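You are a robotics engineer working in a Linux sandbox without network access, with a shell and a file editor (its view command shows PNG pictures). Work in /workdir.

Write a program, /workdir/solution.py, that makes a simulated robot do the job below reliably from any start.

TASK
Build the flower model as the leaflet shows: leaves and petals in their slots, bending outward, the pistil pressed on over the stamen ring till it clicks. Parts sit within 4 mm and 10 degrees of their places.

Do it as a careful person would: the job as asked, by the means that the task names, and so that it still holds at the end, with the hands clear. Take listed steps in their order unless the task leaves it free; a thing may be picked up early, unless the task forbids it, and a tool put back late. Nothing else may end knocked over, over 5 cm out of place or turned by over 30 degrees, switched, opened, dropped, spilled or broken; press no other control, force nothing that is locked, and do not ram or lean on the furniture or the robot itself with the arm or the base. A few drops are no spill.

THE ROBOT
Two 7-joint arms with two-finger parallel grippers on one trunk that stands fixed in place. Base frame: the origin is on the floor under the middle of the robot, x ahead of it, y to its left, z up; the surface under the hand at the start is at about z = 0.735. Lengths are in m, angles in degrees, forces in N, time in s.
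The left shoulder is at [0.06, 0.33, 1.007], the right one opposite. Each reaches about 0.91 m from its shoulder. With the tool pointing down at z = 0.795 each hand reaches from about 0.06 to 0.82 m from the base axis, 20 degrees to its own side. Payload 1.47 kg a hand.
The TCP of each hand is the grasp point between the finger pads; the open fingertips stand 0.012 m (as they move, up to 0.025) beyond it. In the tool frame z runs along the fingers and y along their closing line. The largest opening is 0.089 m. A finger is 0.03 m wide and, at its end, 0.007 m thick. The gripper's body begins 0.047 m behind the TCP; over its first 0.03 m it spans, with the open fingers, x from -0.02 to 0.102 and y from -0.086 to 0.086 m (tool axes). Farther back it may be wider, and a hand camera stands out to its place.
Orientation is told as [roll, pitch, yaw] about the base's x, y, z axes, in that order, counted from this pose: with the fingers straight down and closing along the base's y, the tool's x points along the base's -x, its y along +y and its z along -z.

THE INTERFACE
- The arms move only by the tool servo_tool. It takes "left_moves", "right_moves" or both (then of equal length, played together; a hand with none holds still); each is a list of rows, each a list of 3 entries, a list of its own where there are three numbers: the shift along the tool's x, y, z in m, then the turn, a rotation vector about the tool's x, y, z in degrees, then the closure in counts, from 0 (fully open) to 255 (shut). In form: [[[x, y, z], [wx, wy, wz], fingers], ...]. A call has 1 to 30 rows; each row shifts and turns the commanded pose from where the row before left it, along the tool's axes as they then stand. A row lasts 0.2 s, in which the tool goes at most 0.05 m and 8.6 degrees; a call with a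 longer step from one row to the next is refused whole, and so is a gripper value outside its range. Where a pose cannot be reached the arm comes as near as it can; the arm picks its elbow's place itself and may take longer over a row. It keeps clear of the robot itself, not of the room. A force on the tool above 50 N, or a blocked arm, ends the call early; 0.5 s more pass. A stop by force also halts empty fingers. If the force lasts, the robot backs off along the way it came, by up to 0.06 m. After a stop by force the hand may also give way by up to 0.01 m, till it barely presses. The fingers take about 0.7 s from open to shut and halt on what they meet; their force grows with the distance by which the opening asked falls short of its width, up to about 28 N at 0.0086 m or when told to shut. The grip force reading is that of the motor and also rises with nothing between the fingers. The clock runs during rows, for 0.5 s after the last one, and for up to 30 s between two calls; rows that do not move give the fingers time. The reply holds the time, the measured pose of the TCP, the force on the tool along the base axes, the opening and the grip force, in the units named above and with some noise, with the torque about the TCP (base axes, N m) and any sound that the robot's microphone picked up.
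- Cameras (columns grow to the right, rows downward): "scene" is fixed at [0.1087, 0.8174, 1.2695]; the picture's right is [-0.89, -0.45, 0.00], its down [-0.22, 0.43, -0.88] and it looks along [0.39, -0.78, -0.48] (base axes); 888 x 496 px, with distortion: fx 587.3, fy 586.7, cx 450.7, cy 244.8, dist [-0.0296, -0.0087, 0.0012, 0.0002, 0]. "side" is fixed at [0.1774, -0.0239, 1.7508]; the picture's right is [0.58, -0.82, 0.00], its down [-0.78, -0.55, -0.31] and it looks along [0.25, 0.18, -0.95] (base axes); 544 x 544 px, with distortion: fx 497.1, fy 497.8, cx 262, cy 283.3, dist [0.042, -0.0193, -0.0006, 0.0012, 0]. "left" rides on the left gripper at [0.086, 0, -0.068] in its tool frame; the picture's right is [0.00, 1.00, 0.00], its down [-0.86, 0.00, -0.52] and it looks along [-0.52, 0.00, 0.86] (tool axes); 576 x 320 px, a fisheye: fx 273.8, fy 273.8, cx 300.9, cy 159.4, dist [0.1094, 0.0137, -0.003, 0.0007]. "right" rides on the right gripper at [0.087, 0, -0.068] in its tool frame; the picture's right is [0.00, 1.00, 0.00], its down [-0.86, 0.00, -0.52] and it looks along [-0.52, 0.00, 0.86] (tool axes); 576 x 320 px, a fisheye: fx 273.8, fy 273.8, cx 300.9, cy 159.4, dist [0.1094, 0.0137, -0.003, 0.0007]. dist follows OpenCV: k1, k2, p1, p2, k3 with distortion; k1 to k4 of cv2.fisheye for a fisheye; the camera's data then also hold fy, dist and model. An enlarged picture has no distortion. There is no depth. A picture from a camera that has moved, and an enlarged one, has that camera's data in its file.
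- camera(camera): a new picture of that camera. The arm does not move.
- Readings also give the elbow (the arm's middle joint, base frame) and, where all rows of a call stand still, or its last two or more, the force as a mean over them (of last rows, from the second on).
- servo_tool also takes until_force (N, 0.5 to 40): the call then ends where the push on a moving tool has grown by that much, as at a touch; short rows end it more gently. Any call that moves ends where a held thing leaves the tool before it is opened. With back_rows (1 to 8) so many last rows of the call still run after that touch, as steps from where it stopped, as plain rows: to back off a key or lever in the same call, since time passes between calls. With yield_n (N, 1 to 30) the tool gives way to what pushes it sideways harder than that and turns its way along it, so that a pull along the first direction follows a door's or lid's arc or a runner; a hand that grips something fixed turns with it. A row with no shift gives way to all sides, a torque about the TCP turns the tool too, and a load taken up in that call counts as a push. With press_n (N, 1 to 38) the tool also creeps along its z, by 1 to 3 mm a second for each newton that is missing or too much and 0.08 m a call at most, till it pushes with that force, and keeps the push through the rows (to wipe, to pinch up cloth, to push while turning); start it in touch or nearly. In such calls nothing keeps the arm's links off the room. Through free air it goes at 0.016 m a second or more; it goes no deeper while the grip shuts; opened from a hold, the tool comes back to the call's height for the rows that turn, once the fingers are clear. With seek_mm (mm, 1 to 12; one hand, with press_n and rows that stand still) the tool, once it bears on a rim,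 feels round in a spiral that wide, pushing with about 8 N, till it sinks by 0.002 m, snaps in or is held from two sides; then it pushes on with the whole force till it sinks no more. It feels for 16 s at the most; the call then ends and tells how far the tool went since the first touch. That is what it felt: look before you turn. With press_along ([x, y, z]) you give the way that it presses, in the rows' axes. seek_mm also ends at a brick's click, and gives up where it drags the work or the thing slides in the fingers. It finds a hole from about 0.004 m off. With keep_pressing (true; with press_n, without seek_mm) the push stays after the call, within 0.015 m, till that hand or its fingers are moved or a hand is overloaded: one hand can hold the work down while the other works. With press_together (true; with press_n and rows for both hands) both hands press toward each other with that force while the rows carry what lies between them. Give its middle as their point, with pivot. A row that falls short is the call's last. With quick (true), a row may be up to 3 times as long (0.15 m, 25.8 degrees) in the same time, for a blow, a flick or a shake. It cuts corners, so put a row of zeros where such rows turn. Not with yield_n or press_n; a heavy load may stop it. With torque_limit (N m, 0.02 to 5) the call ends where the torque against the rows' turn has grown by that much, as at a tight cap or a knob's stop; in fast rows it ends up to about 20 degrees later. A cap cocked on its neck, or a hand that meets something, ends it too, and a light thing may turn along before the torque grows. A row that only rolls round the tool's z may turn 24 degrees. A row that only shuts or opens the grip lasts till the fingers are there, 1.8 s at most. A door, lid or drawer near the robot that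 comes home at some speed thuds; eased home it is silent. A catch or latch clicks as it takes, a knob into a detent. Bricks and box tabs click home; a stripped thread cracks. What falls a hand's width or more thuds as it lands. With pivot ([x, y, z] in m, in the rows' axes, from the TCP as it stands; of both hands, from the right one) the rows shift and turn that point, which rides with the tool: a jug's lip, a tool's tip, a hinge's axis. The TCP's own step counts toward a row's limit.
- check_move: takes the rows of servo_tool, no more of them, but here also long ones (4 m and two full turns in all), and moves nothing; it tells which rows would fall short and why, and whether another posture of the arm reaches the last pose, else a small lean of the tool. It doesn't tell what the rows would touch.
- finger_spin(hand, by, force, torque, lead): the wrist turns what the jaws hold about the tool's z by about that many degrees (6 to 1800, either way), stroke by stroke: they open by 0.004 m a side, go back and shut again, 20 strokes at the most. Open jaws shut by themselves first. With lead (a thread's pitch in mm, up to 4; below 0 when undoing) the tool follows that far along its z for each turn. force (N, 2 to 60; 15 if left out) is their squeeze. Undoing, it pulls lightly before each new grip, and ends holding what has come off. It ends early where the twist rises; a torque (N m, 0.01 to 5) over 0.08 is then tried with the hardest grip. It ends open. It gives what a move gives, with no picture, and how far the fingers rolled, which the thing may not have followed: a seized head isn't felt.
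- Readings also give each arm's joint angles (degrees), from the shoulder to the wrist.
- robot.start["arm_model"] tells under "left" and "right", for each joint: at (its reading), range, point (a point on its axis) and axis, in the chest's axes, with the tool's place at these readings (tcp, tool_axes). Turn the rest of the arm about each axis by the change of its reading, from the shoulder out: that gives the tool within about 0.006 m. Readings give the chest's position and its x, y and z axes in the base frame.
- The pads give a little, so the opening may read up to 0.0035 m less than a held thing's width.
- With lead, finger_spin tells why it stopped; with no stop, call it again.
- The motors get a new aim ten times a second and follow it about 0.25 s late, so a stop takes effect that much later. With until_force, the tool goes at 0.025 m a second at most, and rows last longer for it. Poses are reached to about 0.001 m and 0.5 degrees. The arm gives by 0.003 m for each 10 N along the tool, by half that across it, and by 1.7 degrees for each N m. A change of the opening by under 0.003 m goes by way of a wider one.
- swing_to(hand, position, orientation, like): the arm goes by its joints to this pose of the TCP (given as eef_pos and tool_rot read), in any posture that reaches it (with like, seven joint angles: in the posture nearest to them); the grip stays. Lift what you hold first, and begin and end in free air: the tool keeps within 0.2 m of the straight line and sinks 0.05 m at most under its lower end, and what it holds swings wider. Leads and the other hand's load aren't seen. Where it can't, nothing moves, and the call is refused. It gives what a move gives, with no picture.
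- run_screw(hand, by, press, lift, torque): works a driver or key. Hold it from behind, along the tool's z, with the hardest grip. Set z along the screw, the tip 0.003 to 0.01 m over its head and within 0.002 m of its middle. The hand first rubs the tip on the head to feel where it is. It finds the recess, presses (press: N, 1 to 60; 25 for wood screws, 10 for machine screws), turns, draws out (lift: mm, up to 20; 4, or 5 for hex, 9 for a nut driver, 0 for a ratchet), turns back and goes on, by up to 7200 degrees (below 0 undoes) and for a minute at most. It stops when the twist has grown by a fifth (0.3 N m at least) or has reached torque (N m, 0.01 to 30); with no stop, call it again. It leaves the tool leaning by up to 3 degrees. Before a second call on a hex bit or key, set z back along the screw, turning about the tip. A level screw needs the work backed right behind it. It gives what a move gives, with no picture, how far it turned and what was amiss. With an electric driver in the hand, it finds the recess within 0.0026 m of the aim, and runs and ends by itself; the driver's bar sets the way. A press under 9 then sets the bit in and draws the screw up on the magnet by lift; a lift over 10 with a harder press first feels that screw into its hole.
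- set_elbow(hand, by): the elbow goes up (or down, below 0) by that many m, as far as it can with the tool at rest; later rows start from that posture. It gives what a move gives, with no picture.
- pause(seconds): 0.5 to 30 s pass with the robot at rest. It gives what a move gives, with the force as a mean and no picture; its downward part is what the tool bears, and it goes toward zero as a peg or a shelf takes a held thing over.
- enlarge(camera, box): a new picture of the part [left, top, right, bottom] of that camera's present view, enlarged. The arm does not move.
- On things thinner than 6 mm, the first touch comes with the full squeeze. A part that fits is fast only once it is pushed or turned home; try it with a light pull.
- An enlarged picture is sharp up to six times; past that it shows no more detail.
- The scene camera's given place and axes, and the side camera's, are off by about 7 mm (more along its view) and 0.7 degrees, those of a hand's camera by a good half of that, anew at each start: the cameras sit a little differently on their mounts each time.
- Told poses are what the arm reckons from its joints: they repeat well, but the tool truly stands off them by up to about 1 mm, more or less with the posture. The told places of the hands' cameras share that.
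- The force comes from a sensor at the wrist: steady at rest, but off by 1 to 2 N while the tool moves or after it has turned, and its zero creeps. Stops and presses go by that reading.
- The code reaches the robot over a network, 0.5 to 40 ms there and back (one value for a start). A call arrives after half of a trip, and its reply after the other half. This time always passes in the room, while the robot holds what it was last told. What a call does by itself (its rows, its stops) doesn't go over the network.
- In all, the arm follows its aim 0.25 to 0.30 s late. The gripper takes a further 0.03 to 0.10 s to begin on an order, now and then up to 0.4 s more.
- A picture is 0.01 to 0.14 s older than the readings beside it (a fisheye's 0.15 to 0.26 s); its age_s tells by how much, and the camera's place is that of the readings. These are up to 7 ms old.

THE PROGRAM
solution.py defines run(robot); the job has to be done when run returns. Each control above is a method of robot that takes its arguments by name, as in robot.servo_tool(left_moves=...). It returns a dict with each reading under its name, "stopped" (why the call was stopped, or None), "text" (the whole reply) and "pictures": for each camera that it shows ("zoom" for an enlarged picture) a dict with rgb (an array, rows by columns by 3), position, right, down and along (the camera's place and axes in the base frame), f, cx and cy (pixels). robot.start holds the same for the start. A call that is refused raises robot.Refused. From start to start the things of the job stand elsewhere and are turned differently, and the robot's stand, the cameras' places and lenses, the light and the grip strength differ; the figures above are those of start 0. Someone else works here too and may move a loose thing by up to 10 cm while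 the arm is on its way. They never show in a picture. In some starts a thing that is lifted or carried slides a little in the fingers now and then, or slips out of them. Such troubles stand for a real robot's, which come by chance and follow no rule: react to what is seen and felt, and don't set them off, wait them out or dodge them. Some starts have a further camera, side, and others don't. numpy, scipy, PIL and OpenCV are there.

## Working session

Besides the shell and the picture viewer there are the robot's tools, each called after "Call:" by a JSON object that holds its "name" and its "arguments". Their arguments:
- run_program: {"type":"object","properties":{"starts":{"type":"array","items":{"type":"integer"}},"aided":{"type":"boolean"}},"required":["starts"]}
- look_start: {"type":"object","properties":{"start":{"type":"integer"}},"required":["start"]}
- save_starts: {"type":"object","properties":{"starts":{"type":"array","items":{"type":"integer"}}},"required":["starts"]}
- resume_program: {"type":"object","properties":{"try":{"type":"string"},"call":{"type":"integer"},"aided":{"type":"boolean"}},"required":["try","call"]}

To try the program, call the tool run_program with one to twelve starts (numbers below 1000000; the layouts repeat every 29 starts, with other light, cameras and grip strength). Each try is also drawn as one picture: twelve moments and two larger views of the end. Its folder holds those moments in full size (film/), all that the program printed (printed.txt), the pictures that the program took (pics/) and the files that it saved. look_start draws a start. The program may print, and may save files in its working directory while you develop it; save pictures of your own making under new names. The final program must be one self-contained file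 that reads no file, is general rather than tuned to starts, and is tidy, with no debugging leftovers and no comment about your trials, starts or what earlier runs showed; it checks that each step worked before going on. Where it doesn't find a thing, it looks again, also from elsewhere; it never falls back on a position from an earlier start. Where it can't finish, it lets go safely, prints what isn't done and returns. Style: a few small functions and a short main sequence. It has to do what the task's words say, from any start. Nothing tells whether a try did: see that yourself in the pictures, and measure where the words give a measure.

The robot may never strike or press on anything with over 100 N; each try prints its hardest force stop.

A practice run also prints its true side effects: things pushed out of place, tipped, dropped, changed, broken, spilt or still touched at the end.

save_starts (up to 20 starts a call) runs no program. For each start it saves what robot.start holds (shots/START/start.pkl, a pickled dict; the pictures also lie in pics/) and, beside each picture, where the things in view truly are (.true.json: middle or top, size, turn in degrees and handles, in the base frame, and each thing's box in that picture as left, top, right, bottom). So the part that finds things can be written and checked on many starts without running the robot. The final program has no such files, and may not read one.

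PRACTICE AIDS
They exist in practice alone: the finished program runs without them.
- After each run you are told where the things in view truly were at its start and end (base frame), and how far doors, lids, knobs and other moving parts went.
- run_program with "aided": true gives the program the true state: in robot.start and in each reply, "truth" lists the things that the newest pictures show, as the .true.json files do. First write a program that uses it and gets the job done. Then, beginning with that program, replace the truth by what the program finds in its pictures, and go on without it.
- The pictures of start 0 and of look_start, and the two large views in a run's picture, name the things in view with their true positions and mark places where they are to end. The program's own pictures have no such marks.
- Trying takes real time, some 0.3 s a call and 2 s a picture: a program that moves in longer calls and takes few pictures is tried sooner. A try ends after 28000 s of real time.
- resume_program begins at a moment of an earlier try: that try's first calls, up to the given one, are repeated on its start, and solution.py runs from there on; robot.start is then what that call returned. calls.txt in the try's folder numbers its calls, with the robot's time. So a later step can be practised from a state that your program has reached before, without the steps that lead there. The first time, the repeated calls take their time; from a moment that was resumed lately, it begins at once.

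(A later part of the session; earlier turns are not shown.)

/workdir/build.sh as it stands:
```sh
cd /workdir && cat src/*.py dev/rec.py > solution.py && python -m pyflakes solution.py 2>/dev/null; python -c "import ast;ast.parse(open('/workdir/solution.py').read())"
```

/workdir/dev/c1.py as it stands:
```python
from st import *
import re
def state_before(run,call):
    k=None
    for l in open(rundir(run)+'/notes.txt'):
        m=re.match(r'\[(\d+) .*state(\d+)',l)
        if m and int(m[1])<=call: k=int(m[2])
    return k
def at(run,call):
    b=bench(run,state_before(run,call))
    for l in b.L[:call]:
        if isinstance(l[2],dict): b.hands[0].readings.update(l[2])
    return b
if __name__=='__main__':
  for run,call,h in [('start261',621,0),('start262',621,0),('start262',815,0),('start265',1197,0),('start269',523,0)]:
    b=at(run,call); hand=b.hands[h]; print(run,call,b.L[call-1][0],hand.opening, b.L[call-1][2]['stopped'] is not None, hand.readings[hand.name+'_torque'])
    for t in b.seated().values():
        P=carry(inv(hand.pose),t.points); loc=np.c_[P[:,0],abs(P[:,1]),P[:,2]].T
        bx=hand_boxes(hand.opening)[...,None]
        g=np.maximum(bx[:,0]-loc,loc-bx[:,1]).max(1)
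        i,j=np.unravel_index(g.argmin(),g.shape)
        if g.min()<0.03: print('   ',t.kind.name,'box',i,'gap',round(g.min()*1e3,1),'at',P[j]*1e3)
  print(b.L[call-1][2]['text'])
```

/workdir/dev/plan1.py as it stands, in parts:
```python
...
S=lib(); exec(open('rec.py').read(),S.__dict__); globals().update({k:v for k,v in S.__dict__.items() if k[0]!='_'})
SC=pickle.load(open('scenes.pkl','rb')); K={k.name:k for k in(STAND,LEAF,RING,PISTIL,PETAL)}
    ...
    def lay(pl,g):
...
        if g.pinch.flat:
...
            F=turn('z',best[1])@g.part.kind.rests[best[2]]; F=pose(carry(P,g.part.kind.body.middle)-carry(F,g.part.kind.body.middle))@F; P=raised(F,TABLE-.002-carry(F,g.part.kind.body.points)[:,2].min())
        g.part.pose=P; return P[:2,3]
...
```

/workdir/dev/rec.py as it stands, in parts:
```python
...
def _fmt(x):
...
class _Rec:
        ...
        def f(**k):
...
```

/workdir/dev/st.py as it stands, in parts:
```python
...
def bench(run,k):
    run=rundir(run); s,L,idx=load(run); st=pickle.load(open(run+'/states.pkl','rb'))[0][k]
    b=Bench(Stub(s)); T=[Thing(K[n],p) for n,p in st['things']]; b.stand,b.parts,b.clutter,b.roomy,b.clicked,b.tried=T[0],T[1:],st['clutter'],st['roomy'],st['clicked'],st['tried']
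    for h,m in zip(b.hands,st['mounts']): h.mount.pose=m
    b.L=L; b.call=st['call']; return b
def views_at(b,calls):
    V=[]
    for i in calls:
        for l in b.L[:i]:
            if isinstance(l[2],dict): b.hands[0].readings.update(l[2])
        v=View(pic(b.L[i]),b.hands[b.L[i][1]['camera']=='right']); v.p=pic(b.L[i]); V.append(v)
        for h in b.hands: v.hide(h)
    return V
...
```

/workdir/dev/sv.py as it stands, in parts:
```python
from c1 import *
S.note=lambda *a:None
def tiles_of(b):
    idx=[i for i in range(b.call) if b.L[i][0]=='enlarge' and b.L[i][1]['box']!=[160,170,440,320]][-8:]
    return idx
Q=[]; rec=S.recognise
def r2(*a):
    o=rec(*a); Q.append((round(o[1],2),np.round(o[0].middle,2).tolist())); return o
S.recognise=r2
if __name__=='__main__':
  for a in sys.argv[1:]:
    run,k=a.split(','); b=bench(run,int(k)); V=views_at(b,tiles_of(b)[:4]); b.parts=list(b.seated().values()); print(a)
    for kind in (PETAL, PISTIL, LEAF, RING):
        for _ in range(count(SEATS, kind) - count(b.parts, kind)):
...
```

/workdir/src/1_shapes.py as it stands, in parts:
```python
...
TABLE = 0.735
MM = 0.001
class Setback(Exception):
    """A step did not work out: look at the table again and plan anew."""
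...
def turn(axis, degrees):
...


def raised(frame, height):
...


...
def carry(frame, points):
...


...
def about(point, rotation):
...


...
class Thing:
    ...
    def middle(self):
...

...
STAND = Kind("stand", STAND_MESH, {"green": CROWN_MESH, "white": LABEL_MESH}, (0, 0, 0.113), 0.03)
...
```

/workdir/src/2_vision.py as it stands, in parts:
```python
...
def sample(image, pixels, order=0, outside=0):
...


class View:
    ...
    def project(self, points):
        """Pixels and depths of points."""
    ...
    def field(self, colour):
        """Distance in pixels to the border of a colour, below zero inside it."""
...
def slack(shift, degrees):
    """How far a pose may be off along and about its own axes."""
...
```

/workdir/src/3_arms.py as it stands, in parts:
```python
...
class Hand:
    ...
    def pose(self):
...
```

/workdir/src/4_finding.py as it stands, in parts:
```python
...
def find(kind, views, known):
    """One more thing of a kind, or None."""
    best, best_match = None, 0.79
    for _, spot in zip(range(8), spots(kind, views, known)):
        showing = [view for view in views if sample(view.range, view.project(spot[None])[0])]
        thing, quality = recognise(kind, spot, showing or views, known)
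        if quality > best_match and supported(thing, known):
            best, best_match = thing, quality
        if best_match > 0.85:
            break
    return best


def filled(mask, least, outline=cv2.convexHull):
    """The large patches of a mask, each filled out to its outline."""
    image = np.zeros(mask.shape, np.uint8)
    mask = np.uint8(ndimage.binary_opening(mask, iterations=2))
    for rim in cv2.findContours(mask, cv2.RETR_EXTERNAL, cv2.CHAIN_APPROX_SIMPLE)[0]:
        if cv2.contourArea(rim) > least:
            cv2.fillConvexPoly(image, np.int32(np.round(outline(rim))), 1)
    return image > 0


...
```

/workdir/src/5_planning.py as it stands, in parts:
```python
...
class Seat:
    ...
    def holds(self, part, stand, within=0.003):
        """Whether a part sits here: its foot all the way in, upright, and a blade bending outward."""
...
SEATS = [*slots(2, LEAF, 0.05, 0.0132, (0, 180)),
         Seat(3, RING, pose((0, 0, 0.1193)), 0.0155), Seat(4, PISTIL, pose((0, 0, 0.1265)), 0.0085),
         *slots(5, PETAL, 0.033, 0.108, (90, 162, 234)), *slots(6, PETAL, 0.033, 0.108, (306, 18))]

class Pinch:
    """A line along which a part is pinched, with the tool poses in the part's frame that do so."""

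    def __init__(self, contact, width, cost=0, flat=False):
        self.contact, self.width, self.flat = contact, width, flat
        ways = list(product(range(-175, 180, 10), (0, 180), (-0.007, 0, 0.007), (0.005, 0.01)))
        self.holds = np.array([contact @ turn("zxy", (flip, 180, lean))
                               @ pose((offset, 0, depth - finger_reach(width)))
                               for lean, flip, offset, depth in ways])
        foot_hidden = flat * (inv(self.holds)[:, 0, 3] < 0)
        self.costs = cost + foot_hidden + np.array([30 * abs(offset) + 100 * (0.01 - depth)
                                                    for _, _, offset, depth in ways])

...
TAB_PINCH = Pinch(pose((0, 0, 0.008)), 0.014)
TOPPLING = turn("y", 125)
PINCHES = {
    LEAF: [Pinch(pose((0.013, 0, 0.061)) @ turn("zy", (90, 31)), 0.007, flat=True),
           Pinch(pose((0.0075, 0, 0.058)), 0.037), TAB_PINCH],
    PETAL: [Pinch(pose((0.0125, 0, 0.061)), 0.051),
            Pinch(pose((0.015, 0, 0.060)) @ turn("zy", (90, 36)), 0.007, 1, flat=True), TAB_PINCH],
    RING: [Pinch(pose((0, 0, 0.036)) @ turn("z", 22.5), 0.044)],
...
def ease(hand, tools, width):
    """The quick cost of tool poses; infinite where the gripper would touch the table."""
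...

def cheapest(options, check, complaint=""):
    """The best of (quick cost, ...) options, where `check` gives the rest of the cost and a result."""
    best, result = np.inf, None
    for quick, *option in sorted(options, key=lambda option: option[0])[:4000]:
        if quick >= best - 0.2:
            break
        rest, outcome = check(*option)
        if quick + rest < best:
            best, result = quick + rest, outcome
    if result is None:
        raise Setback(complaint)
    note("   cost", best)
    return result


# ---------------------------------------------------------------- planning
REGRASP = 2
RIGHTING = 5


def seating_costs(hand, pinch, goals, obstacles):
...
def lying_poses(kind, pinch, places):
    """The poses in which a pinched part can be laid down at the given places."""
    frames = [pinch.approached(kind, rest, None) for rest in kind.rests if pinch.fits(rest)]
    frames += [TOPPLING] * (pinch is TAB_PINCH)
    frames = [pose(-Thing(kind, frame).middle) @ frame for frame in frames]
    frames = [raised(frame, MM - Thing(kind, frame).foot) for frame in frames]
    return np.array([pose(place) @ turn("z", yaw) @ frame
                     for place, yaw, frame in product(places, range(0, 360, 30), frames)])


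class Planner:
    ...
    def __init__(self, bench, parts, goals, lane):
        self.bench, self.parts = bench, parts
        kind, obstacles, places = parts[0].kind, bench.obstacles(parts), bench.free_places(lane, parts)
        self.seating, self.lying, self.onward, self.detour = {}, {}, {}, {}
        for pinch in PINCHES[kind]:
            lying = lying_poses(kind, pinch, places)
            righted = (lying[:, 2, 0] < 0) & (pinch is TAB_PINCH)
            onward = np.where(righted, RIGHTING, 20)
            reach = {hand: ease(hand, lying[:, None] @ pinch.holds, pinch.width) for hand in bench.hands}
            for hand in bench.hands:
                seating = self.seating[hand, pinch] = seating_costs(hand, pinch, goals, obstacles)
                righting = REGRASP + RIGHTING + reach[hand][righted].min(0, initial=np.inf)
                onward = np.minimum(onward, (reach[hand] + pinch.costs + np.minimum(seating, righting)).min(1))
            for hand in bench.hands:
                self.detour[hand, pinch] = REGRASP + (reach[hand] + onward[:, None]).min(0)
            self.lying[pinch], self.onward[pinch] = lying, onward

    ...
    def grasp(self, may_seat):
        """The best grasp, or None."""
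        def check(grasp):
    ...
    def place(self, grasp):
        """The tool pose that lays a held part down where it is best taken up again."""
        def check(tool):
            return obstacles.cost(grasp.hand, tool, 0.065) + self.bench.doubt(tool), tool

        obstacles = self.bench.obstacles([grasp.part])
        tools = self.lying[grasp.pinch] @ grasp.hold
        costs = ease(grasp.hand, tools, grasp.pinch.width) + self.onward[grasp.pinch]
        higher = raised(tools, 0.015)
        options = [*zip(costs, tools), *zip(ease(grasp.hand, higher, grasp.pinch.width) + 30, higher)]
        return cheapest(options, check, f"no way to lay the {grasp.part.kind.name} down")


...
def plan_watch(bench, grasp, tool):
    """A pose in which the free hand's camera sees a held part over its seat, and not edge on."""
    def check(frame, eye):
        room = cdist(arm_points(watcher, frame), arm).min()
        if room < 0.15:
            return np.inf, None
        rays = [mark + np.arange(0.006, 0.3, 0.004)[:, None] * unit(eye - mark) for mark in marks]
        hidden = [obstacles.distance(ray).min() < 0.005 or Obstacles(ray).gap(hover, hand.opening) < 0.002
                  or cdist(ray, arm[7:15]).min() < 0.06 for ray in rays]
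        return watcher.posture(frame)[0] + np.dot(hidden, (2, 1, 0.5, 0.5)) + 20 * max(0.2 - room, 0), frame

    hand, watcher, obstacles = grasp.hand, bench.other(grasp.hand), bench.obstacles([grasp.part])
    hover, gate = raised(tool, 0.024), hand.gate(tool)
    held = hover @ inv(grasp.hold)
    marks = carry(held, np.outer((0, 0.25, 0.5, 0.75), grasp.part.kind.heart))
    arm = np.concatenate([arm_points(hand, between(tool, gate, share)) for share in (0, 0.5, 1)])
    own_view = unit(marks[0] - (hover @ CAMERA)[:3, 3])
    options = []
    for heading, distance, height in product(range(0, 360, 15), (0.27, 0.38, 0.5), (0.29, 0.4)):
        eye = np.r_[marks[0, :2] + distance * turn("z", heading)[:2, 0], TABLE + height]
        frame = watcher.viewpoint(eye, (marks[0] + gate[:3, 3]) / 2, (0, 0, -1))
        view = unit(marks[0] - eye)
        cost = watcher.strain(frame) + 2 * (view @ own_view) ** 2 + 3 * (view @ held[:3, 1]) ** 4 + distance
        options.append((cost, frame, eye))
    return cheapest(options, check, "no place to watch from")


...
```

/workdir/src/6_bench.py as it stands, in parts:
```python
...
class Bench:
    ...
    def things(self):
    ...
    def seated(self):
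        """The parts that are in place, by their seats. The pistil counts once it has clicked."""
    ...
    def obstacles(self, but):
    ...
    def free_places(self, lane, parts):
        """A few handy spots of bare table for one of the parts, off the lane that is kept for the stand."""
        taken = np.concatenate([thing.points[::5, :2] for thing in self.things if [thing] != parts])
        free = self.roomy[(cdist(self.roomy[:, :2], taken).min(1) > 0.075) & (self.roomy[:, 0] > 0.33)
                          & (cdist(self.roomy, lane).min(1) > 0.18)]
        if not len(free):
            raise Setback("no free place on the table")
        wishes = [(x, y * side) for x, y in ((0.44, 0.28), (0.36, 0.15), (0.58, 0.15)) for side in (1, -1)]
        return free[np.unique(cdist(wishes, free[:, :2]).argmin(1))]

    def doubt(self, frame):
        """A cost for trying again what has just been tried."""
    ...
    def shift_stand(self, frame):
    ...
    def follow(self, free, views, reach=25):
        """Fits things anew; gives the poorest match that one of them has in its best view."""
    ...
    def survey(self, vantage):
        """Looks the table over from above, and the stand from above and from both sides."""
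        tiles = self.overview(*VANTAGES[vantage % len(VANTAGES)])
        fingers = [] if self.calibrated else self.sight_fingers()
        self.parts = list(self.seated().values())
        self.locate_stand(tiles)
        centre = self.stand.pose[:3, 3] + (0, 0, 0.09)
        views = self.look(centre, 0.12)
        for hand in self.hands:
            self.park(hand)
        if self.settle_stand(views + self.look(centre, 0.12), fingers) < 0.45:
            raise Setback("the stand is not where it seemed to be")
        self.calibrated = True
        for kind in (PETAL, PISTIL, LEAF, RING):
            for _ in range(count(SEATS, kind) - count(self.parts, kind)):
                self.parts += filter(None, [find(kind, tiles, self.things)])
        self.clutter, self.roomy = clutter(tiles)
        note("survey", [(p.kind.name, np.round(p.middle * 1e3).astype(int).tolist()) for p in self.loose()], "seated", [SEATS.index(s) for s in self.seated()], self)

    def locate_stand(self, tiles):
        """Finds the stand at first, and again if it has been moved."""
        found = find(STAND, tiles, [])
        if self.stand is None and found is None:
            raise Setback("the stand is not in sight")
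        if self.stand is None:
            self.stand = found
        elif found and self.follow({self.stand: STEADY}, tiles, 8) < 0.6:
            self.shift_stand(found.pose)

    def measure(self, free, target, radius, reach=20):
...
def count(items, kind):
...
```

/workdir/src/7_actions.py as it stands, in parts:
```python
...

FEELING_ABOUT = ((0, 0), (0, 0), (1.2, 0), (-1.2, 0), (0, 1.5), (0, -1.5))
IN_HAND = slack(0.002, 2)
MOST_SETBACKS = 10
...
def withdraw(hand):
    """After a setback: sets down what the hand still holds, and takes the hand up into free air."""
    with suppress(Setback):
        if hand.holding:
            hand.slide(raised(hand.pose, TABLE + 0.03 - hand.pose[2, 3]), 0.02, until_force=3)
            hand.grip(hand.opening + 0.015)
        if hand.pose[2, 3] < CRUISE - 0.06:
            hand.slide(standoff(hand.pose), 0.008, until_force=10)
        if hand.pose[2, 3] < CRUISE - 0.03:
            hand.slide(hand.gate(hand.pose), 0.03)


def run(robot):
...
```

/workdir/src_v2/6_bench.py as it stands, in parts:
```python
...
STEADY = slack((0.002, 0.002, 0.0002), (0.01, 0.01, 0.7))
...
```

```bash
cd /workdir; python - <<'E'
def sub(p,*pairs):
    s=open(p).read()
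    for a,b in pairs:
        assert s.count(a)==1,(p,a,s.count(a)); s=s.replace(a,b)
    open(p,'w').write(s)
sub('src/4_finding.py',('''        if best_match > 0.85:
            break
    return best
''','''        if best_match > 0.85:
            break
    return best and Thing(kind, raised(best.pose, max(TABLE + MM - best.foot, 0) * (kind is not STAND)))
'''))
sub('src/5_planning.py',
('''np.array([contact @ turn("zxy", (flip, 180, lean))
''','''np.array([contact @ turn("z", flat * CUPPING * np.sin(np.radians(lean)))
                               @ turn("zxy", (flip, 180, lean))
'''),
('class Pinch:','# Pinched flat from one side, a cupped blade twists by this angle.\nCUPPING = 9\n\n\nclass Pinch:'),
('turn("zy", (90, 31))','turn("zy", (90, 36))'),
('raised(frame, MM - Thing(kind, frame).foot)','raised(frame, -Thing(kind, frame).foot)'))
sub('src/6_bench.py',('(0.36, 0.15)','(0.38, 0.15)'),('self.roomy[:, 0] > 0.33','self.roomy[:, 0] > 0.35'))
sub('src/7_actions.py',('IN_HAND = slack(0.002, 2)','IN_HAND = slack(0.004, 4)'),('(0, 1.5), (0, -1.5)','(0, 1.2), (0, -1.2)'))
E
cat > dev/ed.py <<'E'
def sub(p,*pairs):
    import glob
    p=glob.glob(f'/workdir/src/{p}_*.py')[0]; s=open(p).read()
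    for a,b in pairs:
        assert s.count(a)==1,(p,a,s.count(a)); s=s.replace(a,b)
    open(p,'w').write(s)
E
cd dev; export OMP_NUM_THREADS=1; cat plan1.py; python sv.py start264,10 start269,6 start272,10 | cut -c1-200
```

```text
from load import *
import time
S=lib(); exec(open('rec.py').read(),S.__dict__); globals().update({k:v for k,v in S.__dict__.items() if k[0]!='_'})
SC=pickle.load(open('scenes.pkl','rb')); K={k.name:k for k in(STAND,LEAF,RING,PISTIL,PETAL)}
s,L,idx=load('009_start203')
if sys.argv[1]=='0': print([np.int32(Bench(Stub(s)).hands[0].posture(pose((0.55, 0.28, 1.2)) @ turn('zy', (roll, 150)))[1]).tolist() for roll in range(0, 360, 60)])
for run in sorted(SC)[int(sys.argv[1])::2]:
    th,cl,ro=SC[run]; b=Bench(Stub(s)); T=[Thing(K[n],p) for n,p,_ in th]; b.stand,b.parts,b.clutter,b.roomy=T[0],T[1:],cl,ro; b.clicked=True
    print(run[-3:],end=''); t0=time.time()
    def lay(pl,g):
        b.tried+=[g.aim()[0],pl.place(g)]; P=b.tried[-1]@inv(g.hold)
        if g.pinch.flat:
            best=min(((apart(g.pinch.levelled(g.part.kind,turn('z',y)@r),P)[1],y,i) for y in range(0,360,10) for i,r in enumerate(g.part.kind.rests) if g.pinch.fits(r)))
            F=turn('z',best[1])@g.part.kind.rests[best[2]]; F=pose(carry(P,g.part.kind.body.middle)-carry(F,g.part.kind.body.middle))@F; P=raised(F,TABLE-.002-carry(F,g.part.kind.body.points)[:,2].min())
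        g.part.pose=P; return P[:2,3]
    try:
      for r in range(24):
        if not b.empty_seats(): break
        if not handy(b.stand):
            site,lane,bl=plan_site(b)
            if bl:
                pl=Planner(b,bl[:1],[g for q in SEATS if q.kind is bl[0].kind for g in q.goals(site)][:3],lane); g=pl.grasp(False); print('  aside',g.part.kind.name,S._TXT[-1][-5:],lay(pl,g))
            else:
                g=plan_carry(b,site); print('  stand',b.stand.pose[:2,3],site[:2,3],end=''); b.stand.pose=site
            b.tried.clear(); continue
        seats=[q for q in b.empty_seats() if q.step==b.empty_seats()[0].step]
        pl=Planner(b,[p for p in b.loose() if p.kind is seats[0].kind],[g for q in seats for g in q.goals(b.stand.pose)],[b.stand.pose[:3,3]]); g=pl.grasp(True); c=S._TXT[-1].split()[-1]
        if g is None:
            h,t,sh=plan_drag(b,pl.parts[0]); print(' DRAG',sh,t[:3,2],end=''); pl.parts[0].pose=pose(sh)@pl.parts[0].pose; continue
        print('  ',g.part.kind.name[:3],'D' if g.direct else 'r',c[:3],S._fmt(g)[5:].split(' open')[0].replace(' ','').replace('way=','').replace('tilt=','') if g.part.kind is LEAF and g.direct else '',end=';',sep='')
        if g.direct:
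            b.tried.clear()
            ob=b.obstacles([g.part]); q=min(seats,key=lambda q:min(ease(g.hand,G[None]@g.hold,g.pinch.width)[0]+ob.cost(g.hand,G@g.hold,g.pinch.width+.002) for G in q.goals(b.stand.pose)))
            g.hand.readings[g.hand.name+'_gripper_width']=g.pinch.width; w=plan_watch(b,g,min(q.goals(b.stand.pose),key=lambda G:ease(g.hand,G[None]@g.hold,0)[0])@g.hold); print('w'+S._TXT[-1].split()[-1][:3],end='')
            g.part.pose=b.stand.pose@q.pose@turn('y',3*(q.kind.symmetry==1))
        else: lay(pl,g)
    except Setback as e: pickle.dump([(t.kind.name,t.pose) for t in b.things],open('/tmp/stuck'+run[-3:]+'.pkl','wb')); print('  SETBACK',e,[p.middle for p in b.loose() if p.kind is seats[0].kind])
    print('  %.0fs'%(time.time()-t0),flush=True)
start264,10
   leaf True [(np.float64(1.0), [0.37, -0.17, 0.72]), (np.float64(0.42), [0.61, -0.52, 0.74]), (np.float64(0.45), [0.63, -0.53, 0.73]), (np.float64(0.96), [0.38, -0.17, 0.75])]
start269,6
   leaf True [(np.float64(0.41), [0.53, -0.52, 0.74]), (np.float64(0.45), [0.53, -0.53, 0.73]), (np.float64(0.98), [0.37, -0.16, 0.73])]
start272,10
   leaf True [(np.float64(0.38), [0.52, -0.51, 0.75]), (np.float64(0.43), [0.56, -0.51, 0.74]), (np.float64(0.2), [0.58, 0.03, 0.77]), (np.float64(0.98), [0.35, 0.16, 0.74])]
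```

```bash
cd /workdir/dev; export OMP_NUM_THREADS=1; cat > sv2.py <<'E'
# replays whole surveys of a run on its pictures
from sv import *
import time
def replay(run,k):
    b=bench(run,k); old=[Thing(p.kind,p.pose) for p in b.parts]; seats=[s for s in SEATS for p in old if s.holds(p,b.stand,.005)]; idx=tiles_of(b); V=views_at(b,idx)
    b.parts=[Thing(s.kind,b.stand.pose@s.pose) if s.kind.symmetry==1 else next(p for p in old if p.kind is s.kind) for s in seats]
    it=iter([V[4:6],V[6:8]]); b.overview=lambda *a:V[:4]; b.look=lambda *a:next(it); b.park=lambda h:None; b.calibrated=True
    M=[]; f=b.follow
    def f2(*a): m=f(*a); M.append(int(100*m)); return m
    b.follow=f2; st=b.settle_stand; b.settle_stand=lambda *a:(M.append(-int(100*(m:=st(*a)))),m)[1]; Q.clear(); t0=time.time()
    try: b.survey(0)
    except Setback as e: print('SETBACK',e)
    off=[(carry(inv(b.stand.pose@s.pose)@p.pose,p.kind.body.middle)-p.kind.body.middle)*1e3 for s,p in b.seated().items()]
    print(run[-3:],k,'seated',len(seats),len(b.seated()),'parts',len(old),len(b.parts),M,'find',[int(100*q[0]) for q in Q],'z',np.round([o[2] for o in off],1),'xy %.1f'%max([norm(o[:2]) for o in off]+[0]),'%.0fs'%(time.time()-t0),flush=True)
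if __name__=='__main__':
    for a in sys.argv[1:]:
        r,*ks=a.split(',')
        for k in ks: replay('start'+r,int(k))
E
(python sv2.py 261,3,10,16,-1 262,6,14,-1 263,3 265,14,28,-1 266,10,20,-1 > a.txt 2>&1 & python sv2.py 267,12,24,-1 268,5 269,10,-2,-1 270,6 271,6,10,-2,-1 272,6 > b.txt 2>&1; wait); cat a.txt b.txt
```

```text
261 3 seated 1 1 parts 9 9 [100, 97, -99] find [96, 98, 100, 99, 99, 100, 98, 97, 97] z [-0.3] xy 0.3 4s
261 10 seated 4 4 parts 9 9 [99, 98, 95, 99, 97, -99] find [92, 100, 100, 98, 99, 100] z [-0.4  1.2  0.7  0.6] xy 0.9 4s
261 16 seated 7 7 parts 9 9 [98, 93, 96, 97, 100, 91, 100, -98] find [26, 59, 15, 22, 26, 20, 15, 18, 99, 97] z [-0.6  1.1  0.9  0.3 -0.7 -1.1 -0.2] xy 1.1 25s
261 -1 seated 9 9 parts 9 9 [97, 95, 86, 92, 100, 94, 100, 100, 99, -99] find [40, 17, 24, 22, 21, 17, 15, 18] z [-0.9  1.   0.4  0.2 -0.6 -1.2  0.1  0.5  0.4] xy 1.8 22s
262 6 seated 4 4 parts 9 9 [100, 95, 95, 100, 100, -99] find [95, 100, 100, 99, 100, 100] z [1.  1.2 0.4 1.2] xy 0.7 3s
262 14 seated 7 7 parts 9 9 [95, 97, 97, 92, 100, 100, 96, -99] find [32, 22, 64, 61, 18, 25, 9, 13, 100, 100] z [ 1.   1.3  0.1  0.8 -0.3 -0.3 -0.1] xy 1.3 19s
262 -1 seated 9 9 parts 9 9 [93, 95, 93, 90, 99, 100, 99, 100, 95, -98] find [46, 22, 18, 24, 26, 20, 10, 12] z [ 0.7  1.1  0.2  0.7 -0.4 -0.5 -0.1 -0.2 -0.7] xy 1.9 20s
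263 3 seated 0 0 parts 9 8 [100, -98] find [95, 100, 93, 98, 97, 97, 97, 50, 50, 22, 98, 50, 50, 22, 47, 48, 37, 46, 22, 94] z [] xy 0.0 10s
265 14 seated 1 1 parts 9 9 [99, 95, -99] find [91, 100, 96, 96, 96, 99, 98, 92, 98] z [0.3] xy 0.2 4s
265 28 seated 6 6 parts 9 9 [94, 91, 100, 100, 100, 89, -98] find [74, 74, 16, 23, 22, 26, 14, 15, 100, 98, 100] z [0.3 1.4 1.  0.9 0.9 0.4] xy 1.5 21s
265 -1 seated 8 8 parts 9 9 [97, 97, 97, 95, 100, 96, 99, 100, -98] find [26, 52, 20, 15, 26, 11, 12, 23, 100] z [ 0.3  1.5  1.2  0.9  0.5 -0.3  0.2 -0.1] xy 1.5 21s
266 10 seated 4 4 parts 9 9 [100, 98, 97, 100, 100, -98] find [87, 100, 100, 100, 100, 100] z [-0.5 -0.   0.2  0.1] xy 0.6 4s
266 20 seated 7 7 parts 9 9 [95, 95, 87, 95, 100, 99, 100, -98] find [23, 20, 26, 60, 16, 21, 20, 9, 100, 96] z [ 1.   0.9  0.6  0.9 -0.  -0.2 -0.4] xy 1.3 23s
266 -1 seated 9 9 parts 9 9 [92, 95, 84, 90, 100, 99, 100, 100, 95, -98] find [40, 19, 25, 12, 23, 17, 13, 5] z [ 0.2  0.4  0.2  0.5  0.1 -0.5 -0.2 -0.4 -0.3] xy 2.1 22s
267 12 seated 1 1 parts 9 9 [100, 97, -98] find [93, 100, 100, 100, 99, 100, 100, 94, 95] z [0.5] xy 0.3 4s
267 24 seated 8 8 parts 9 9 [91, 94, 99, 91, 100, 100, 100, 91, -98] find [30, 51, 14, 33, 19, 24, 14, 13, 98] z [-0.2  0.4  0.6  1.2  0.4 -0.2 -0.   0.2] xy 2.7 24s
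267 -1 seated 8 8 parts 9 9 [91, 97, 99, 86, 100, 100, 99, 93, -97] find [31, 50, 13, 27, 19, 25, 14, 12, 100] z [-0.7  0.2  0.2  0.9  0.1 -0.5 -0.1 -0.1] xy 2.3 22s
268 5 seated 0 0 parts 9 9 [100, -98] find [90, 92, 100, 99, 99, 100, 94, 93, 94, 97] z [] xy 0.0 5s
269 10 seated 2 2 parts 9 9 [99, 95, 91, -99] find [92, 100, 99, 100, 98, 100, 95, 95] z [0.7 1.2] xy 0.8 4s
269 -2 seated 8 8 parts 9 9 [97, 97, 95, 95, 100, 93, 100, 100, -98] find [33, 54, 23, 23, 19, 24, 10, 18, 99] z [ 0.6  0.9  0.8  1.2  0.3 -0.3 -0.   0.2] xy 1.5 22s
269 -1 seated 9 9 parts 9 9 [95, 94, 93, 87, 100, 95, 100, 100, 98, -98] find [43, 25, 25, 23, 20, 18, 6, 10] z [-0.8 -1.2 -0.1  0.3  0.2 -0.3  0.3 -0.4  0.3] xy 2.3 22s
270 6 seated 1 1 parts 8 9 [99, 98, -99] find [93, 100, 96, 96, 100, 84, 84, 41, 44, 41, 41, 47, 40, 94, 91, 84, 74, 68, 74, 72, 61, 77, 69] z [-0.] xy 0.2 12s
271 6 seated 4 4 parts 9 9 [100, 97, 95, 100, 99, -98] find [91, 98, 99, 97, 100, 94] z [-0.   0.7  1.   1.3] xy 0.8 4s
271 10 seated 6 6 parts 9 9 [95, 91, 100, 100, 100, 91, -97] find [69, 71, 21, 71, 23, 14, 17, 19, 100, 98, 97] z [ 0.   0.9  1.1  0.8  0.1 -1. ] xy 1.9 22s
271 -2 seated 8 8 parts 9 9 [97, 98, 98, 100, 100, 95, 100, 100, -97] find [25, 16, 23, 18, 24, 22, 21, 11, 100] z [-0.8 -0.4  0.5  0.6  0.3 -0.7 -0.6 -1.1] xy 1.7 22s
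271 -1 seated 9 9 parts 9 9 [95, 98, 94, 93, 100, 95, 100, 100, 96, -95] find [39, 21, 18, 20, 16, 19, 10, 8] z [-0.8 -0.3  0.3  0.4  0.5 -0.9 -0.8 -0.7 -0.6] xy 2.4 22s
272 6 seated 1 1 parts 9 9 [99, 97, -99] find [92, 98, 99, 98, 100, 100, 99, 91, 96] z [0.7] xy 0.2 4s
```

```bash
cd /workdir/dev; python - <<'E'
from ed import sub
sub(4,('''def filled(mask''','''def traced(things, views):
    """The new pose of the first of some things that have been moved across the table as one."""
    shifts = np.arange(-0.12, 0.125, 0.01)
    turns = np.array([about(things[0].pose[:3, 3], turn("z", yaw)) for yaw in range(0, 360, 12)])
    moves = np.concatenate([pose((x, y, 0)) @ turns for x, y in product(shifts, shifts)])
    score = 0
    for thing, view in product(things, views):
        for colour, mesh in thing.kind.looks.items():
            points = carry(thing.pose, mesh.points[::len(mesh.points) // 29])
            moved = np.einsum("mij,pj->mpi", moves[:, :3, :3], points) + moves[:, None, :3, 3]
            score = score + (sample(view.field(colour), view.project(moved)[0]) < 0).mean(1)
    return moves[score.argmax()] @ things[0].pose


def filled(mask'''))
sub(6,('''        found = find(STAND, tiles, [])
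        if self.stand is None and found is None:
            raise Setback("the stand is not in sight")
        if self.stand is None:
            self.stand = found
        elif found and self.follow({self.stand: STEADY}, tiles, 8) < 0.6:
            self.shift_stand(found.pose)
''','''        self.stand = self.stand or find(STAND, tiles, [])
        if self.stand is None:
            raise Setback("the stand is not in sight")
        before = self.stand.pose
        in_place = self.follow({self.stand: STEADY}, tiles, 8) > 0.85
        self.stand.pose = before
        if not in_place:
            found = find(STAND, tiles, [])
            self.shift_stand(found.pose if found else traced(self.things, tiles))
'''),('fingers) < 0.45:','fingers) < 0.6:'))
E
export OMP_NUM_THREADS=1; sed -e 's/^    it=iter/    if os.environ.get("MOVE"): b.shift_stand(pose((.063,-.072,0))@b.stand.pose@turn("z",27))\n    it=iter/' -i sv2.py; (MOVE=1 python sv2.py 261,16,-1 262,6 265,28 > a.txt 2>&1 & python plan1.py 1 > b.txt 2>&1; wait); cat a.txt b.txt
```

```text
261 16 seated 7 7 parts 9 9 [9, 98, 95, 95, 97, 99, 94, 100, -96] find [26, 59, 15, 23, 30, 20, 15, 18, 100, 98] z [-0.4  1.3  1.   0.6 -0.3 -0.8  0.1] xy 1.2 25s
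261 -1 seated 9 9 parts 9 9 [9, 97, 95, 87, 90, 100, 94, 100, 99, 100, -96] find [40, 21, 20, 24, 20, 17, 18, 5] z [-0.8  1.1  0.7  0.6 -0.2 -0.9  0.4  0.8  0.6] xy 1.8 27s
262 6 seated 4 4 parts 9 9 [18, 95, 95, 100, 100, -99] find [95, 100, 100, 99, 98, 100] z [1.  1.3 0.5 1.4] xy 0.7 3s
265 28 seated 6 6 parts 9 9 [0, 95, 91, 100, 98, 100, 89, -98] find [75, 74, 15, 24, 19, 26, 15, 15, 100, 98, 100] z [0.1 1.3 0.7 0.7 0.5 0. ] xy 1.7 25s
204  stand [ 0.47 -0.09] [ 0.49 -0.05]  leaD4.307(65,0,-7,5)43;w0.8  lear6.3;  leaD4.207(45,0,0,5)60;w0.8  staD0.0;w0.9  pisD0.0;w1.2  petD0.6;w3.7  petD1.6;w1.2  petr3.4;  petD1.4;w2.3  petr6.7;  petr5.4;  petD1.6;w1.3  petr6.7;  petD1.4;w1.1  22s
208  aside leaf t 3.2 [ 0.34 -0.16]
  stand [0.68 0.04] [ 0.47 -0.01]  leaD2.707(-45,180,0,5)60;w0.8  lear3.2;  lear4.7;  lear7.0;  lear9.0;  lear10.;  lear13.;  leaD0.937(-5,180,0,10)61;w1.6  staD0.2;w2.2  pisD0.0;w2.1  petD0.6;w1.4  petD0.6;w1.6  petD1.7;w2.2  petr4.3;  petD1.4;w1.8  petr5.0;  petD1.4;w1.5  30s
210  aside petal t 2.4 [ 0.41 -0.19]
  stand [0.54 0.1 ] [0.45 0.04]  lear4.7;  leaD5.607(65,180,7,5)39;w1.2  lear5.3;  lear7.6;  lear10.;  lear12.;  lear13.;  leaD3.407(45,0,0,5)60;w2.6  staD0.0;w2.7  pisD0.0;w1.2  petD0.4;w1.7  petD1.5;w4.1  petD4.0;w2.6  petr3.9;  petD1.4;w1.1 DRAG [0.04 0.02 0.  ] [ 0.09  0.   -1.  ]  petr5.3;  petr5.4;  petr7.6;  petr10.;  petD1.4;w4.1  36s
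212  aside petal t 2.4 [0.37 0.23]
  stand [0.67 0.11] [0.52 0.08]  lear4.7;  leaD2.707(45,0,0,5)60;w0.8  lear5.3;  leaD3.407(-55,180,0,5)50;w0.8  staD0.0;w1.1  pisD0.0;w1.2  petD0.3;w1.5  petD1.4;w3.4  petD3.4;w0.6  petr4.7;  petD1.5;w2.7 DRAG [-0.04 -0.03  0.  ] [ 0.61  0.35 -0.71]  petr4.9;  petD1.8;w1.5  22s
214  stand [ 0.63 -0.08] [ 0.41 -0.01]  lear4.7;  leaD2.707(45,0,0,5)60;w0.8  lear5.7;  leaD3.707(45,0,0,5)60;w3.0  staD0.0;w1.1  pisD0.0;w2.1  petD0.2;w5.3  petD0.5;w1.4  petr4.0;  petD1.5;w1.6  petr6.3;  petD1.4;w2.3  petr7.4;  petD1.4;w1.5  24s
216  stand [ 0.57 -0.08] [ 0.54 -0.03]  leaD3.107(-55,180,0,5)48;w0.8  lear4.8;  lear7.1;  leaD3.107(55,0,0,5)50;w0.8  staD0.0;w1.0  pisD0.0;w2.5  petD0.3;w1.7  petD1.4;w1.5  petD2.9;w2.2  petr4.5;  petD1.4;w2.5  petr5.6;  petD1.4;w3.9  19s
```

```bash
cd /workdir/dev; export OMP_NUM_THREADS=1; python - <<'E'
s=open('plan1.py').read()
s=s.replace("        g.part.pose=P; return P[:2,3]","        g.part.pose=P; g.part.pose=raised(P,max(TABLE+MM-g.part.foot,0)); return P[:2,3]")
s=s.replace("sorted(SC)[int(sys.argv[1])::2]","(sorted(SC)[int(sys.argv[1])::2] if len(sys.argv[1])==1 else [r for r in sorted(SC) if r[-3:] in sys.argv[1:]])")
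s=s.replace("        else: lay(pl,g)","""        else:
            u=lambda p:(p.middle[:2],*np.int32([np.degrees(np.arccos(p.pose[2,2])),np.degrees(np.arctan2(p.pose[2,1],-p.pose[2,0])),np.degrees(np.arctan2(p.pose[1,2],p.pose[0,2]))]).tolist())
            a=u(g.part); f=S._fmt(g); lay(pl,g)
            if len(sys.argv[1])>1: print(g.hand.name,f,a,'->',u(g.part),S._TXT[-1].split()[-1])""")
s=s.replace("        if g.pinch.flat:\n","        if abs(P[2,2]-TOPPLING[2,2])<.1 and P[2,0]<0:\n            tip=Thing(g.part.kind,P).points; tip=tip[tip[:,2].argmin()]; P=pose(tip)@pose(axes=P[:3,:3])@turn('y',66-125)@pose(axes=P[:3,:3].T)@pose(-tip)@P\n        if g.pinch.flat:\n")
s=s.replace("if sys.argv[1]=='0': print","if 0: print")
open('plan1.py','w').write(s)
E
(python det2.py > a.txt 2>&1; python plan1.py 208 > a.txt 2>&1 & python plan1.py 210 > b.txt 2>&1; wait); cat a.txt b.txt
```

```text
208  aside leaf t 3.2 [ 0.34 -0.16]
  stand [0.68 0.04] [ 0.45 -0.01]  leaD2.707(-45,180,0,5)60;w0.8  lear3.2;left w=0.037 way=(-75, 0, 0, 10) tilt=5 open=0.051 skew=0 direct=False (array([0.72, 0.29]), 69, 7, -2) -> (array([ 0.64, -0.03]), 65, 0, -90) 0.729
  leaD1.337(-5,180,0,5)61;w1.5  staD0.2;w0.8  pisD0.0;w2.1  petD0.4;w5.3  petD0.4;w2.5  petD1.8;w2.2  petD3.4;w1.2  petr4.1;right w=0.051 way=(-75, 180, 0, 5) tilt=5 open=0.065 skew=None direct=False (array([ 0.54, -0.15]), 70, -2, 139) -> (array([ 0.43, -0.28]), 65, 0, -90) 1.4
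  petD1.3;w1.2  20s
210  aside petal t 2.4 [ 0.41 -0.19]
  stand [0.54 0.1 ] [0.45 0.04]  lear4.7;left w=0.007 way=(105, 0, 0, 10) tilt=10 open=0.048 skew=None direct=False (array([0.69, 0.19]), 73, 49, -19) -> (array([0.37, 0.2 ]), 76, 48, 0) 2.7
  leaD5.607(65,180,7,5)38;w1.2  lear5.3;left w=0.007 way=(105, 0, 0, 10) tilt=8 open=0.049 skew=None direct=False (array([0.37, 0.2 ]), 76, 48, 0) -> (array([0.6 , 0.14]), 76, 48, -149) 3.3
  lear7.6;left w=0.007 way=(135, 0, 0, 10) tilt=31 open=0.050 skew=None direct=False (array([0.6 , 0.14]), 76, 48, -149) -> (array([0.6 , 0.14]), 76, 48, -149) 3.4
  lear10.;left w=0.007 way=(115, 180, 0, 10) tilt=13 open=0.049 skew=None direct=False (array([0.6 , 0.14]), 76, 48, -149) -> (array([0.6 , 0.14]), 76, 48, -149) 3.3
  lear12.;left w=0.007 way=(85, 0, 0, 10) tilt=21 open=0.060 skew=20 direct=False (array([0.6 , 0.14]), 76, 48, -149) -> (array([0.37, 0.2 ]), 76, 48, 29) 3.4
  lear13.;left w=0.007 way=(115, 0, 0, 10) tilt=13 open=0.049 skew=None direct=False (array([0.37, 0.2 ]), 76, 48, 29) -> (array([0.37, 0.2 ]), 76, 48, 29) 3.3
  lear16.;left w=0.007 way=(145, 0, -7, 10) tilt=41 open=0.048 skew=None direct=False (array([0.37, 0.2 ]), 76, 48, 29) -> (array([0.37, 0.2 ]), 76, 48, 29) 3.6
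  lear18.;left w=0.007 way=(105, 180, 0, 10) tilt=8 open=0.049 skew=None direct=False (array([0.37, 0.2 ]), 76, 48, 29) -> (array([0.37, 0.2 ]), 76, 48, 0) 3.3
  lear19.;left w=0.007 way=(75, 0, 7, 10) tilt=31 open=0.052 skew=None direct=False (array([0.37, 0.2 ]), 76, 48, 0) -> (array([0.37, 0.2 ]), 76, 48, -30) 3.5
  leaD8.007(65,180,7,5)40;w1.2  staD0.0;w2.7  pisD0.0;w1.2  petD0.4;w1.7  petD0.8;w4.0  petD3.7;w2.6  petr3.9;right w=0.051 way=(-85, 180, 0, 5) tilt=7 open=0.065 skew=None direct=False (array([ 0.51, -0.09]), 77, 2, 94) -> (array([ 0.39, -0.15]), 65, 0, 119) 1.4
  petD1.4;w1.7  petr7.3;right w=0.051 way=(-65, 0, 7, 5) tilt=1 open=0.065 skew=0 direct=False (array([ 0.69, -0.08]), 67, -23, -46) -> (array([ 0.39, -0.15]), 65, 0, 0) 1.4
  petD1.5;w1.2  33s
```

```bash
cd /workdir/dev; export OMP_NUM_THREADS=1; python - <<'E'
from ed import sub
sub(5,('''def cheapest(options, check, complaint=""):
    """The best of (quick cost, ...) options, where `check` gives the rest of the cost and a result."""
    best, result = np.inf, None
''','''def weigh(options, check, best=np.inf):
    """The least cost among (quick cost, ...) options and its result; `check` gives the rest of both."""
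    result = None
'''),('''            best, result = quick + rest, outcome
    if result is None:''','''            best, result = quick + rest, outcome
    return best, result


def cheapest(options, check, complaint):
    best, result = weigh(options, check)
    if result is None:'''),
('''        self.seating, self.lying, self.onward, self.detour = {}, {}, {}, {}
        for pinch in PINCHES[kind]:
            lying = lying_poses(kind, pinch, places)
            righted = (lying[:, 2, 0] < 0) & (pinch is TAB_PINCH)
            onward = np.where(righted, RIGHTING, 20)
''','''        self.seating, self.lying, self.regrasp, self.onward, self.detour = {}, {}, {}, {}, {}
        for pinch in PINCHES[kind]:
            lying = lying_poses(kind, pinch, places)
            righted = (lying[:, 2, 0] < 0) & (pinch is TAB_PINCH)
            onward = np.where(righted, RIGHTING, DEAD_END)
'''),
('''                onward = np.minimum(onward, (reach[hand] + pinch.costs + np.minimum(seating, righting)).min(1))
''','''                self.regrasp[hand, pinch] = reach[hand] + pinch.costs + np.minimum(seating, righting)
                onward = np.minimum(onward, self.regrasp[hand, pinch].min(1))
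'''),
('RIGHTING = 5\n','RIGHTING = 5\nDEAD_END = 20\n'),
('''        with suppress(Setback):
            return cheapest([option for part in self.parts for option in self.options(part, may_seat)], check)
''','''        return weigh([option for part in self.parts for option in self.options(part, may_seat)], check)[1]

    def hindrance(self, pinch, index, obstacles):
        """What the things around add to the cost of a new grip on a part that has been laid down."""
        quick, tools = self.onward[pinch][index], self.lying[pinch][index] @ pinch.holds
        if quick == RIGHTING:
            return 0
        options = [(cost - quick, hand, tool) for hand in self.bench.hands
                   for cost, tool in zip(self.regrasp[hand, pinch][index], tools)]
        return weigh(options, lambda hand, tool: (obstacles.cost(hand, tool, 0.065), tool), 4)[0]
'''),
('''        def check(tool):
            return obstacles.cost(grasp.hand, tool, 0.065) + self.bench.doubt(tool), tool
''','''        def check(tool, index):
            cost = obstacles.cost(grasp.hand, tool, 0.065) + self.bench.doubt(tool)
            return cost + (cost < np.inf and self.hindrance(grasp.pinch, index, obstacles)), tool
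'''),
('''        tools = self.lying[grasp.pinch] @ grasp.hold
        costs = ease(grasp.hand, tools, grasp.pinch.width) + self.onward[grasp.pinch]
        higher = raised(tools, 0.015)
        options = [*zip(costs, tools), *zip(ease(grasp.hand, higher, grasp.pinch.width) + 30, higher)]
''','''        options = []
        for drop, penalty in ((0, 0), (0.015, DEAD_END + 5)):
            tools = raised(self.lying[grasp.pinch] @ grasp.hold, drop)
            costs = ease(grasp.hand, tools, grasp.pinch.width) + self.onward[grasp.pinch] + penalty
            options += zip(costs, tools, range(len(tools)))
'''))
s=open('plan1.py').read()
s=s.replace("g=pl.grasp(True); c=S._TXT[-1].split()[-1]","g=pl.grasp(True); c='%.1f'%W[-1]").replace("s,L,idx=load","W=[]; w0=S.weigh\ndef w1(*a): r=w0(*a); W.append(r[0]); return r\nS.weigh=w1\ns,L,idx=load")
open('plan1.py','w').write(s)
E
(python plan1.py 0 > a.txt 2>&1 & python plan1.py 1 > b.txt 2>&1; wait); cat a.txt b.txt
```

```text
203  stand [0.57 0.1 ] [0.52 0.02]  leaD2.007(35,0,0,5)69;w0.8  leaD2.507(35,0,0,5)67;w3.2  staD0.0;w0.9  pisD0.0;w2.1  petD0.6;w0.6  petD2.1;w1.5  petr3.4;  petD1.3;w1.7  petD3.6;w2.8  petD2.5;w0.9  15s
207  aside pistil 0.932 [0.43 0.29]
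  aside stamen ring 0.081 [0.52 0.31]
  stand [ 0.7  -0.06] [0.45 0.06]  lear4.9;  leaD3.107(45,0,0,5)60;w0.8  lear5.4;  leaD2.707(45,0,0,5)60;w0.8  staD0.0;w1.4  pisD0.1;w1.2  petD0.4;w0.8  petD2.0;w1.5  petD3.9;w3.1  petD3.5;w1.9  petr6.7;  petD1.5;w2.5  19s
209  aside pistil t 2.5 [ 0.41 -0.3 ]
  stand [0.67 0.03] [ 0.41 -0.03]  leaD3.807(-55,180,0,5)46;w0.8  lear4.7;  leaD2.707(45,0,0,5)60;w0.8  staD0.0;w2.7  pisD0.0;w1.8  petD0.4;w2.6  petD1.7;w3.9  petD1.7;w1.2  petD1.9;w1.8  petD2.3;w1.0  16s
211  stand [0.44 0.01] [0.43 0.04]  lear5.0;  leaD2.707(45,0,0,5)60;w0.8  lear6.0;  leaD0.737(-5,180,0,10)61;w1.5  staD0.0;w3.0  pisD0.2;w2.7  petD0.4;w0.8  petD1.4;w0.6  petD2.5;w3.7  petD2.5;w2.0  petD2.8;w1.0  19s
213  stand [ 0.63 -0.07] [ 0.47 -0.01]  leaD2.907(45,0,0,5)62;w0.8  lear5.7;  leaD3.707(45,0,0,5)60;w3.0  staD0.2;w0.8  pisD0.0;w1.8  petD0.8;w2.0  petD2.9;w1.1  petr4.1;  petD1.4;w3.0  petr5.7;  petD1.3;w1.8  petr5.8;  petD1.4;w2.8  22s
215  aside petal t 2.8 [0.33 0.14]
  stand [ 0.66 -0.03] [ 0.47 -0.01]  lear3.3;  leaD0.837(-5,180,0,10)61;w2.7  leaD4.607(45,0,0,5)66;w3.0  staD0.0;w2.6  pisD0.0;w2.1  petD0.4;w1.0  petD1.4;w3.9  petD1.7;w1.5  petD1.8;w2.0  petD2.8;w3.7  20s
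204  stand [ 0.47 -0.09] [ 0.49 -0.05]  leaD3.707(-35,180,7,5)55;w0.7  leaD4.107(65,0,-7,5)42;w0.8  staD0.0;w0.9  pisD0.0;w1.2  petD0.5;w0.6  petD1.7;w4.2  petr3.4;  petD1.5;w1.8  petr6.0;  petD1.3;w1.2  petr6.7;  petD1.3;w0.5  20s
208  aside leaf 0.574 [ 0.34 -0.16]
  stand [0.68 0.04] [ 0.45 -0.01]  leaD2.707(-45,180,0,5)60;w0.8  lear3.2;  leaD0.937(-5,180,0,10)61;w1.5  staD0.2;w0.8  pisD0.0;w2.1  petD0.4;w5.3  petD0.4;w2.5  petD1.8;w2.2  petD3.4;w1.2  petr4.1;  petD1.3;w1.2  20s
210  aside petal t 1.2 [ 0.41 -0.19]
  stand [0.54 0.1 ] [0.45 0.04]  lear4.7;  leaD2.707(45,0,0,5)60;w0.8  lear5.4;  leaD3.407(45,0,0,5)60;w2.6  staD0.0;w2.7  pisD0.0;w1.2  petD0.4;w1.7  petD0.8;w4.0  petD3.7;w2.6  petr3.9;  petD1.4;w1.7  petr7.3;  petD1.5;w1.2  22s
212  aside petal t 1.2 [0.37 0.23]
  stand [0.67 0.11] [0.52 0.08]  leaD3.907(65,0,-7,5)38;w0.8  lear5.0;  leaD3.007(45,0,0,5)60;w3.4  staD0.0;w1.1  pisD0.0;w1.2  petD0.3;w1.5  petD0.9;w0.9  petD1.9;w0.6  petr4.3;  petD1.5;w2.7 DRAG [-0.04 -0.03  0.  ] [ 0.61  0.35 -0.71]  petr4.6;  petD1.7;w3.4  20s
214  stand [ 0.63 -0.08] [ 0.41 -0.01]  lear4.7;  leaD2.707(45,0,0,5)60;w0.8  lear5.7;  leaD3.707(45,0,0,5)60;w3.0  staD0.0;w1.1  pisD0.0;w2.1  petD0.2;w5.3  petD0.4;w1.4  petr4.0;  petD1.5;w1.6  petr4.0;  petD1.4;w2.3  petr7.2;  petD1.4;w3.9  23s
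216  stand [ 0.57 -0.08] [ 0.54 -0.03]  leaD2.707(-55,180,-7,5)48;w0.8  lear4.8;  leaD3.307(45,0,0,5)60;w0.8  staD0.0;w1.0  pisD0.0;w1.2  petD0.4;w1.9  petD1.4;w1.5  petD2.7;w2.2  petD3.0;w1.7  petr5.6;  petD1.4;w2.5  16s
```

```bash
cd /workdir && sh build.sh && python -c "import ast;ast.parse(open('solution.py').read())" && rm -rf src_v3 && cp -r src src_v3
```

```text
(no output)
```

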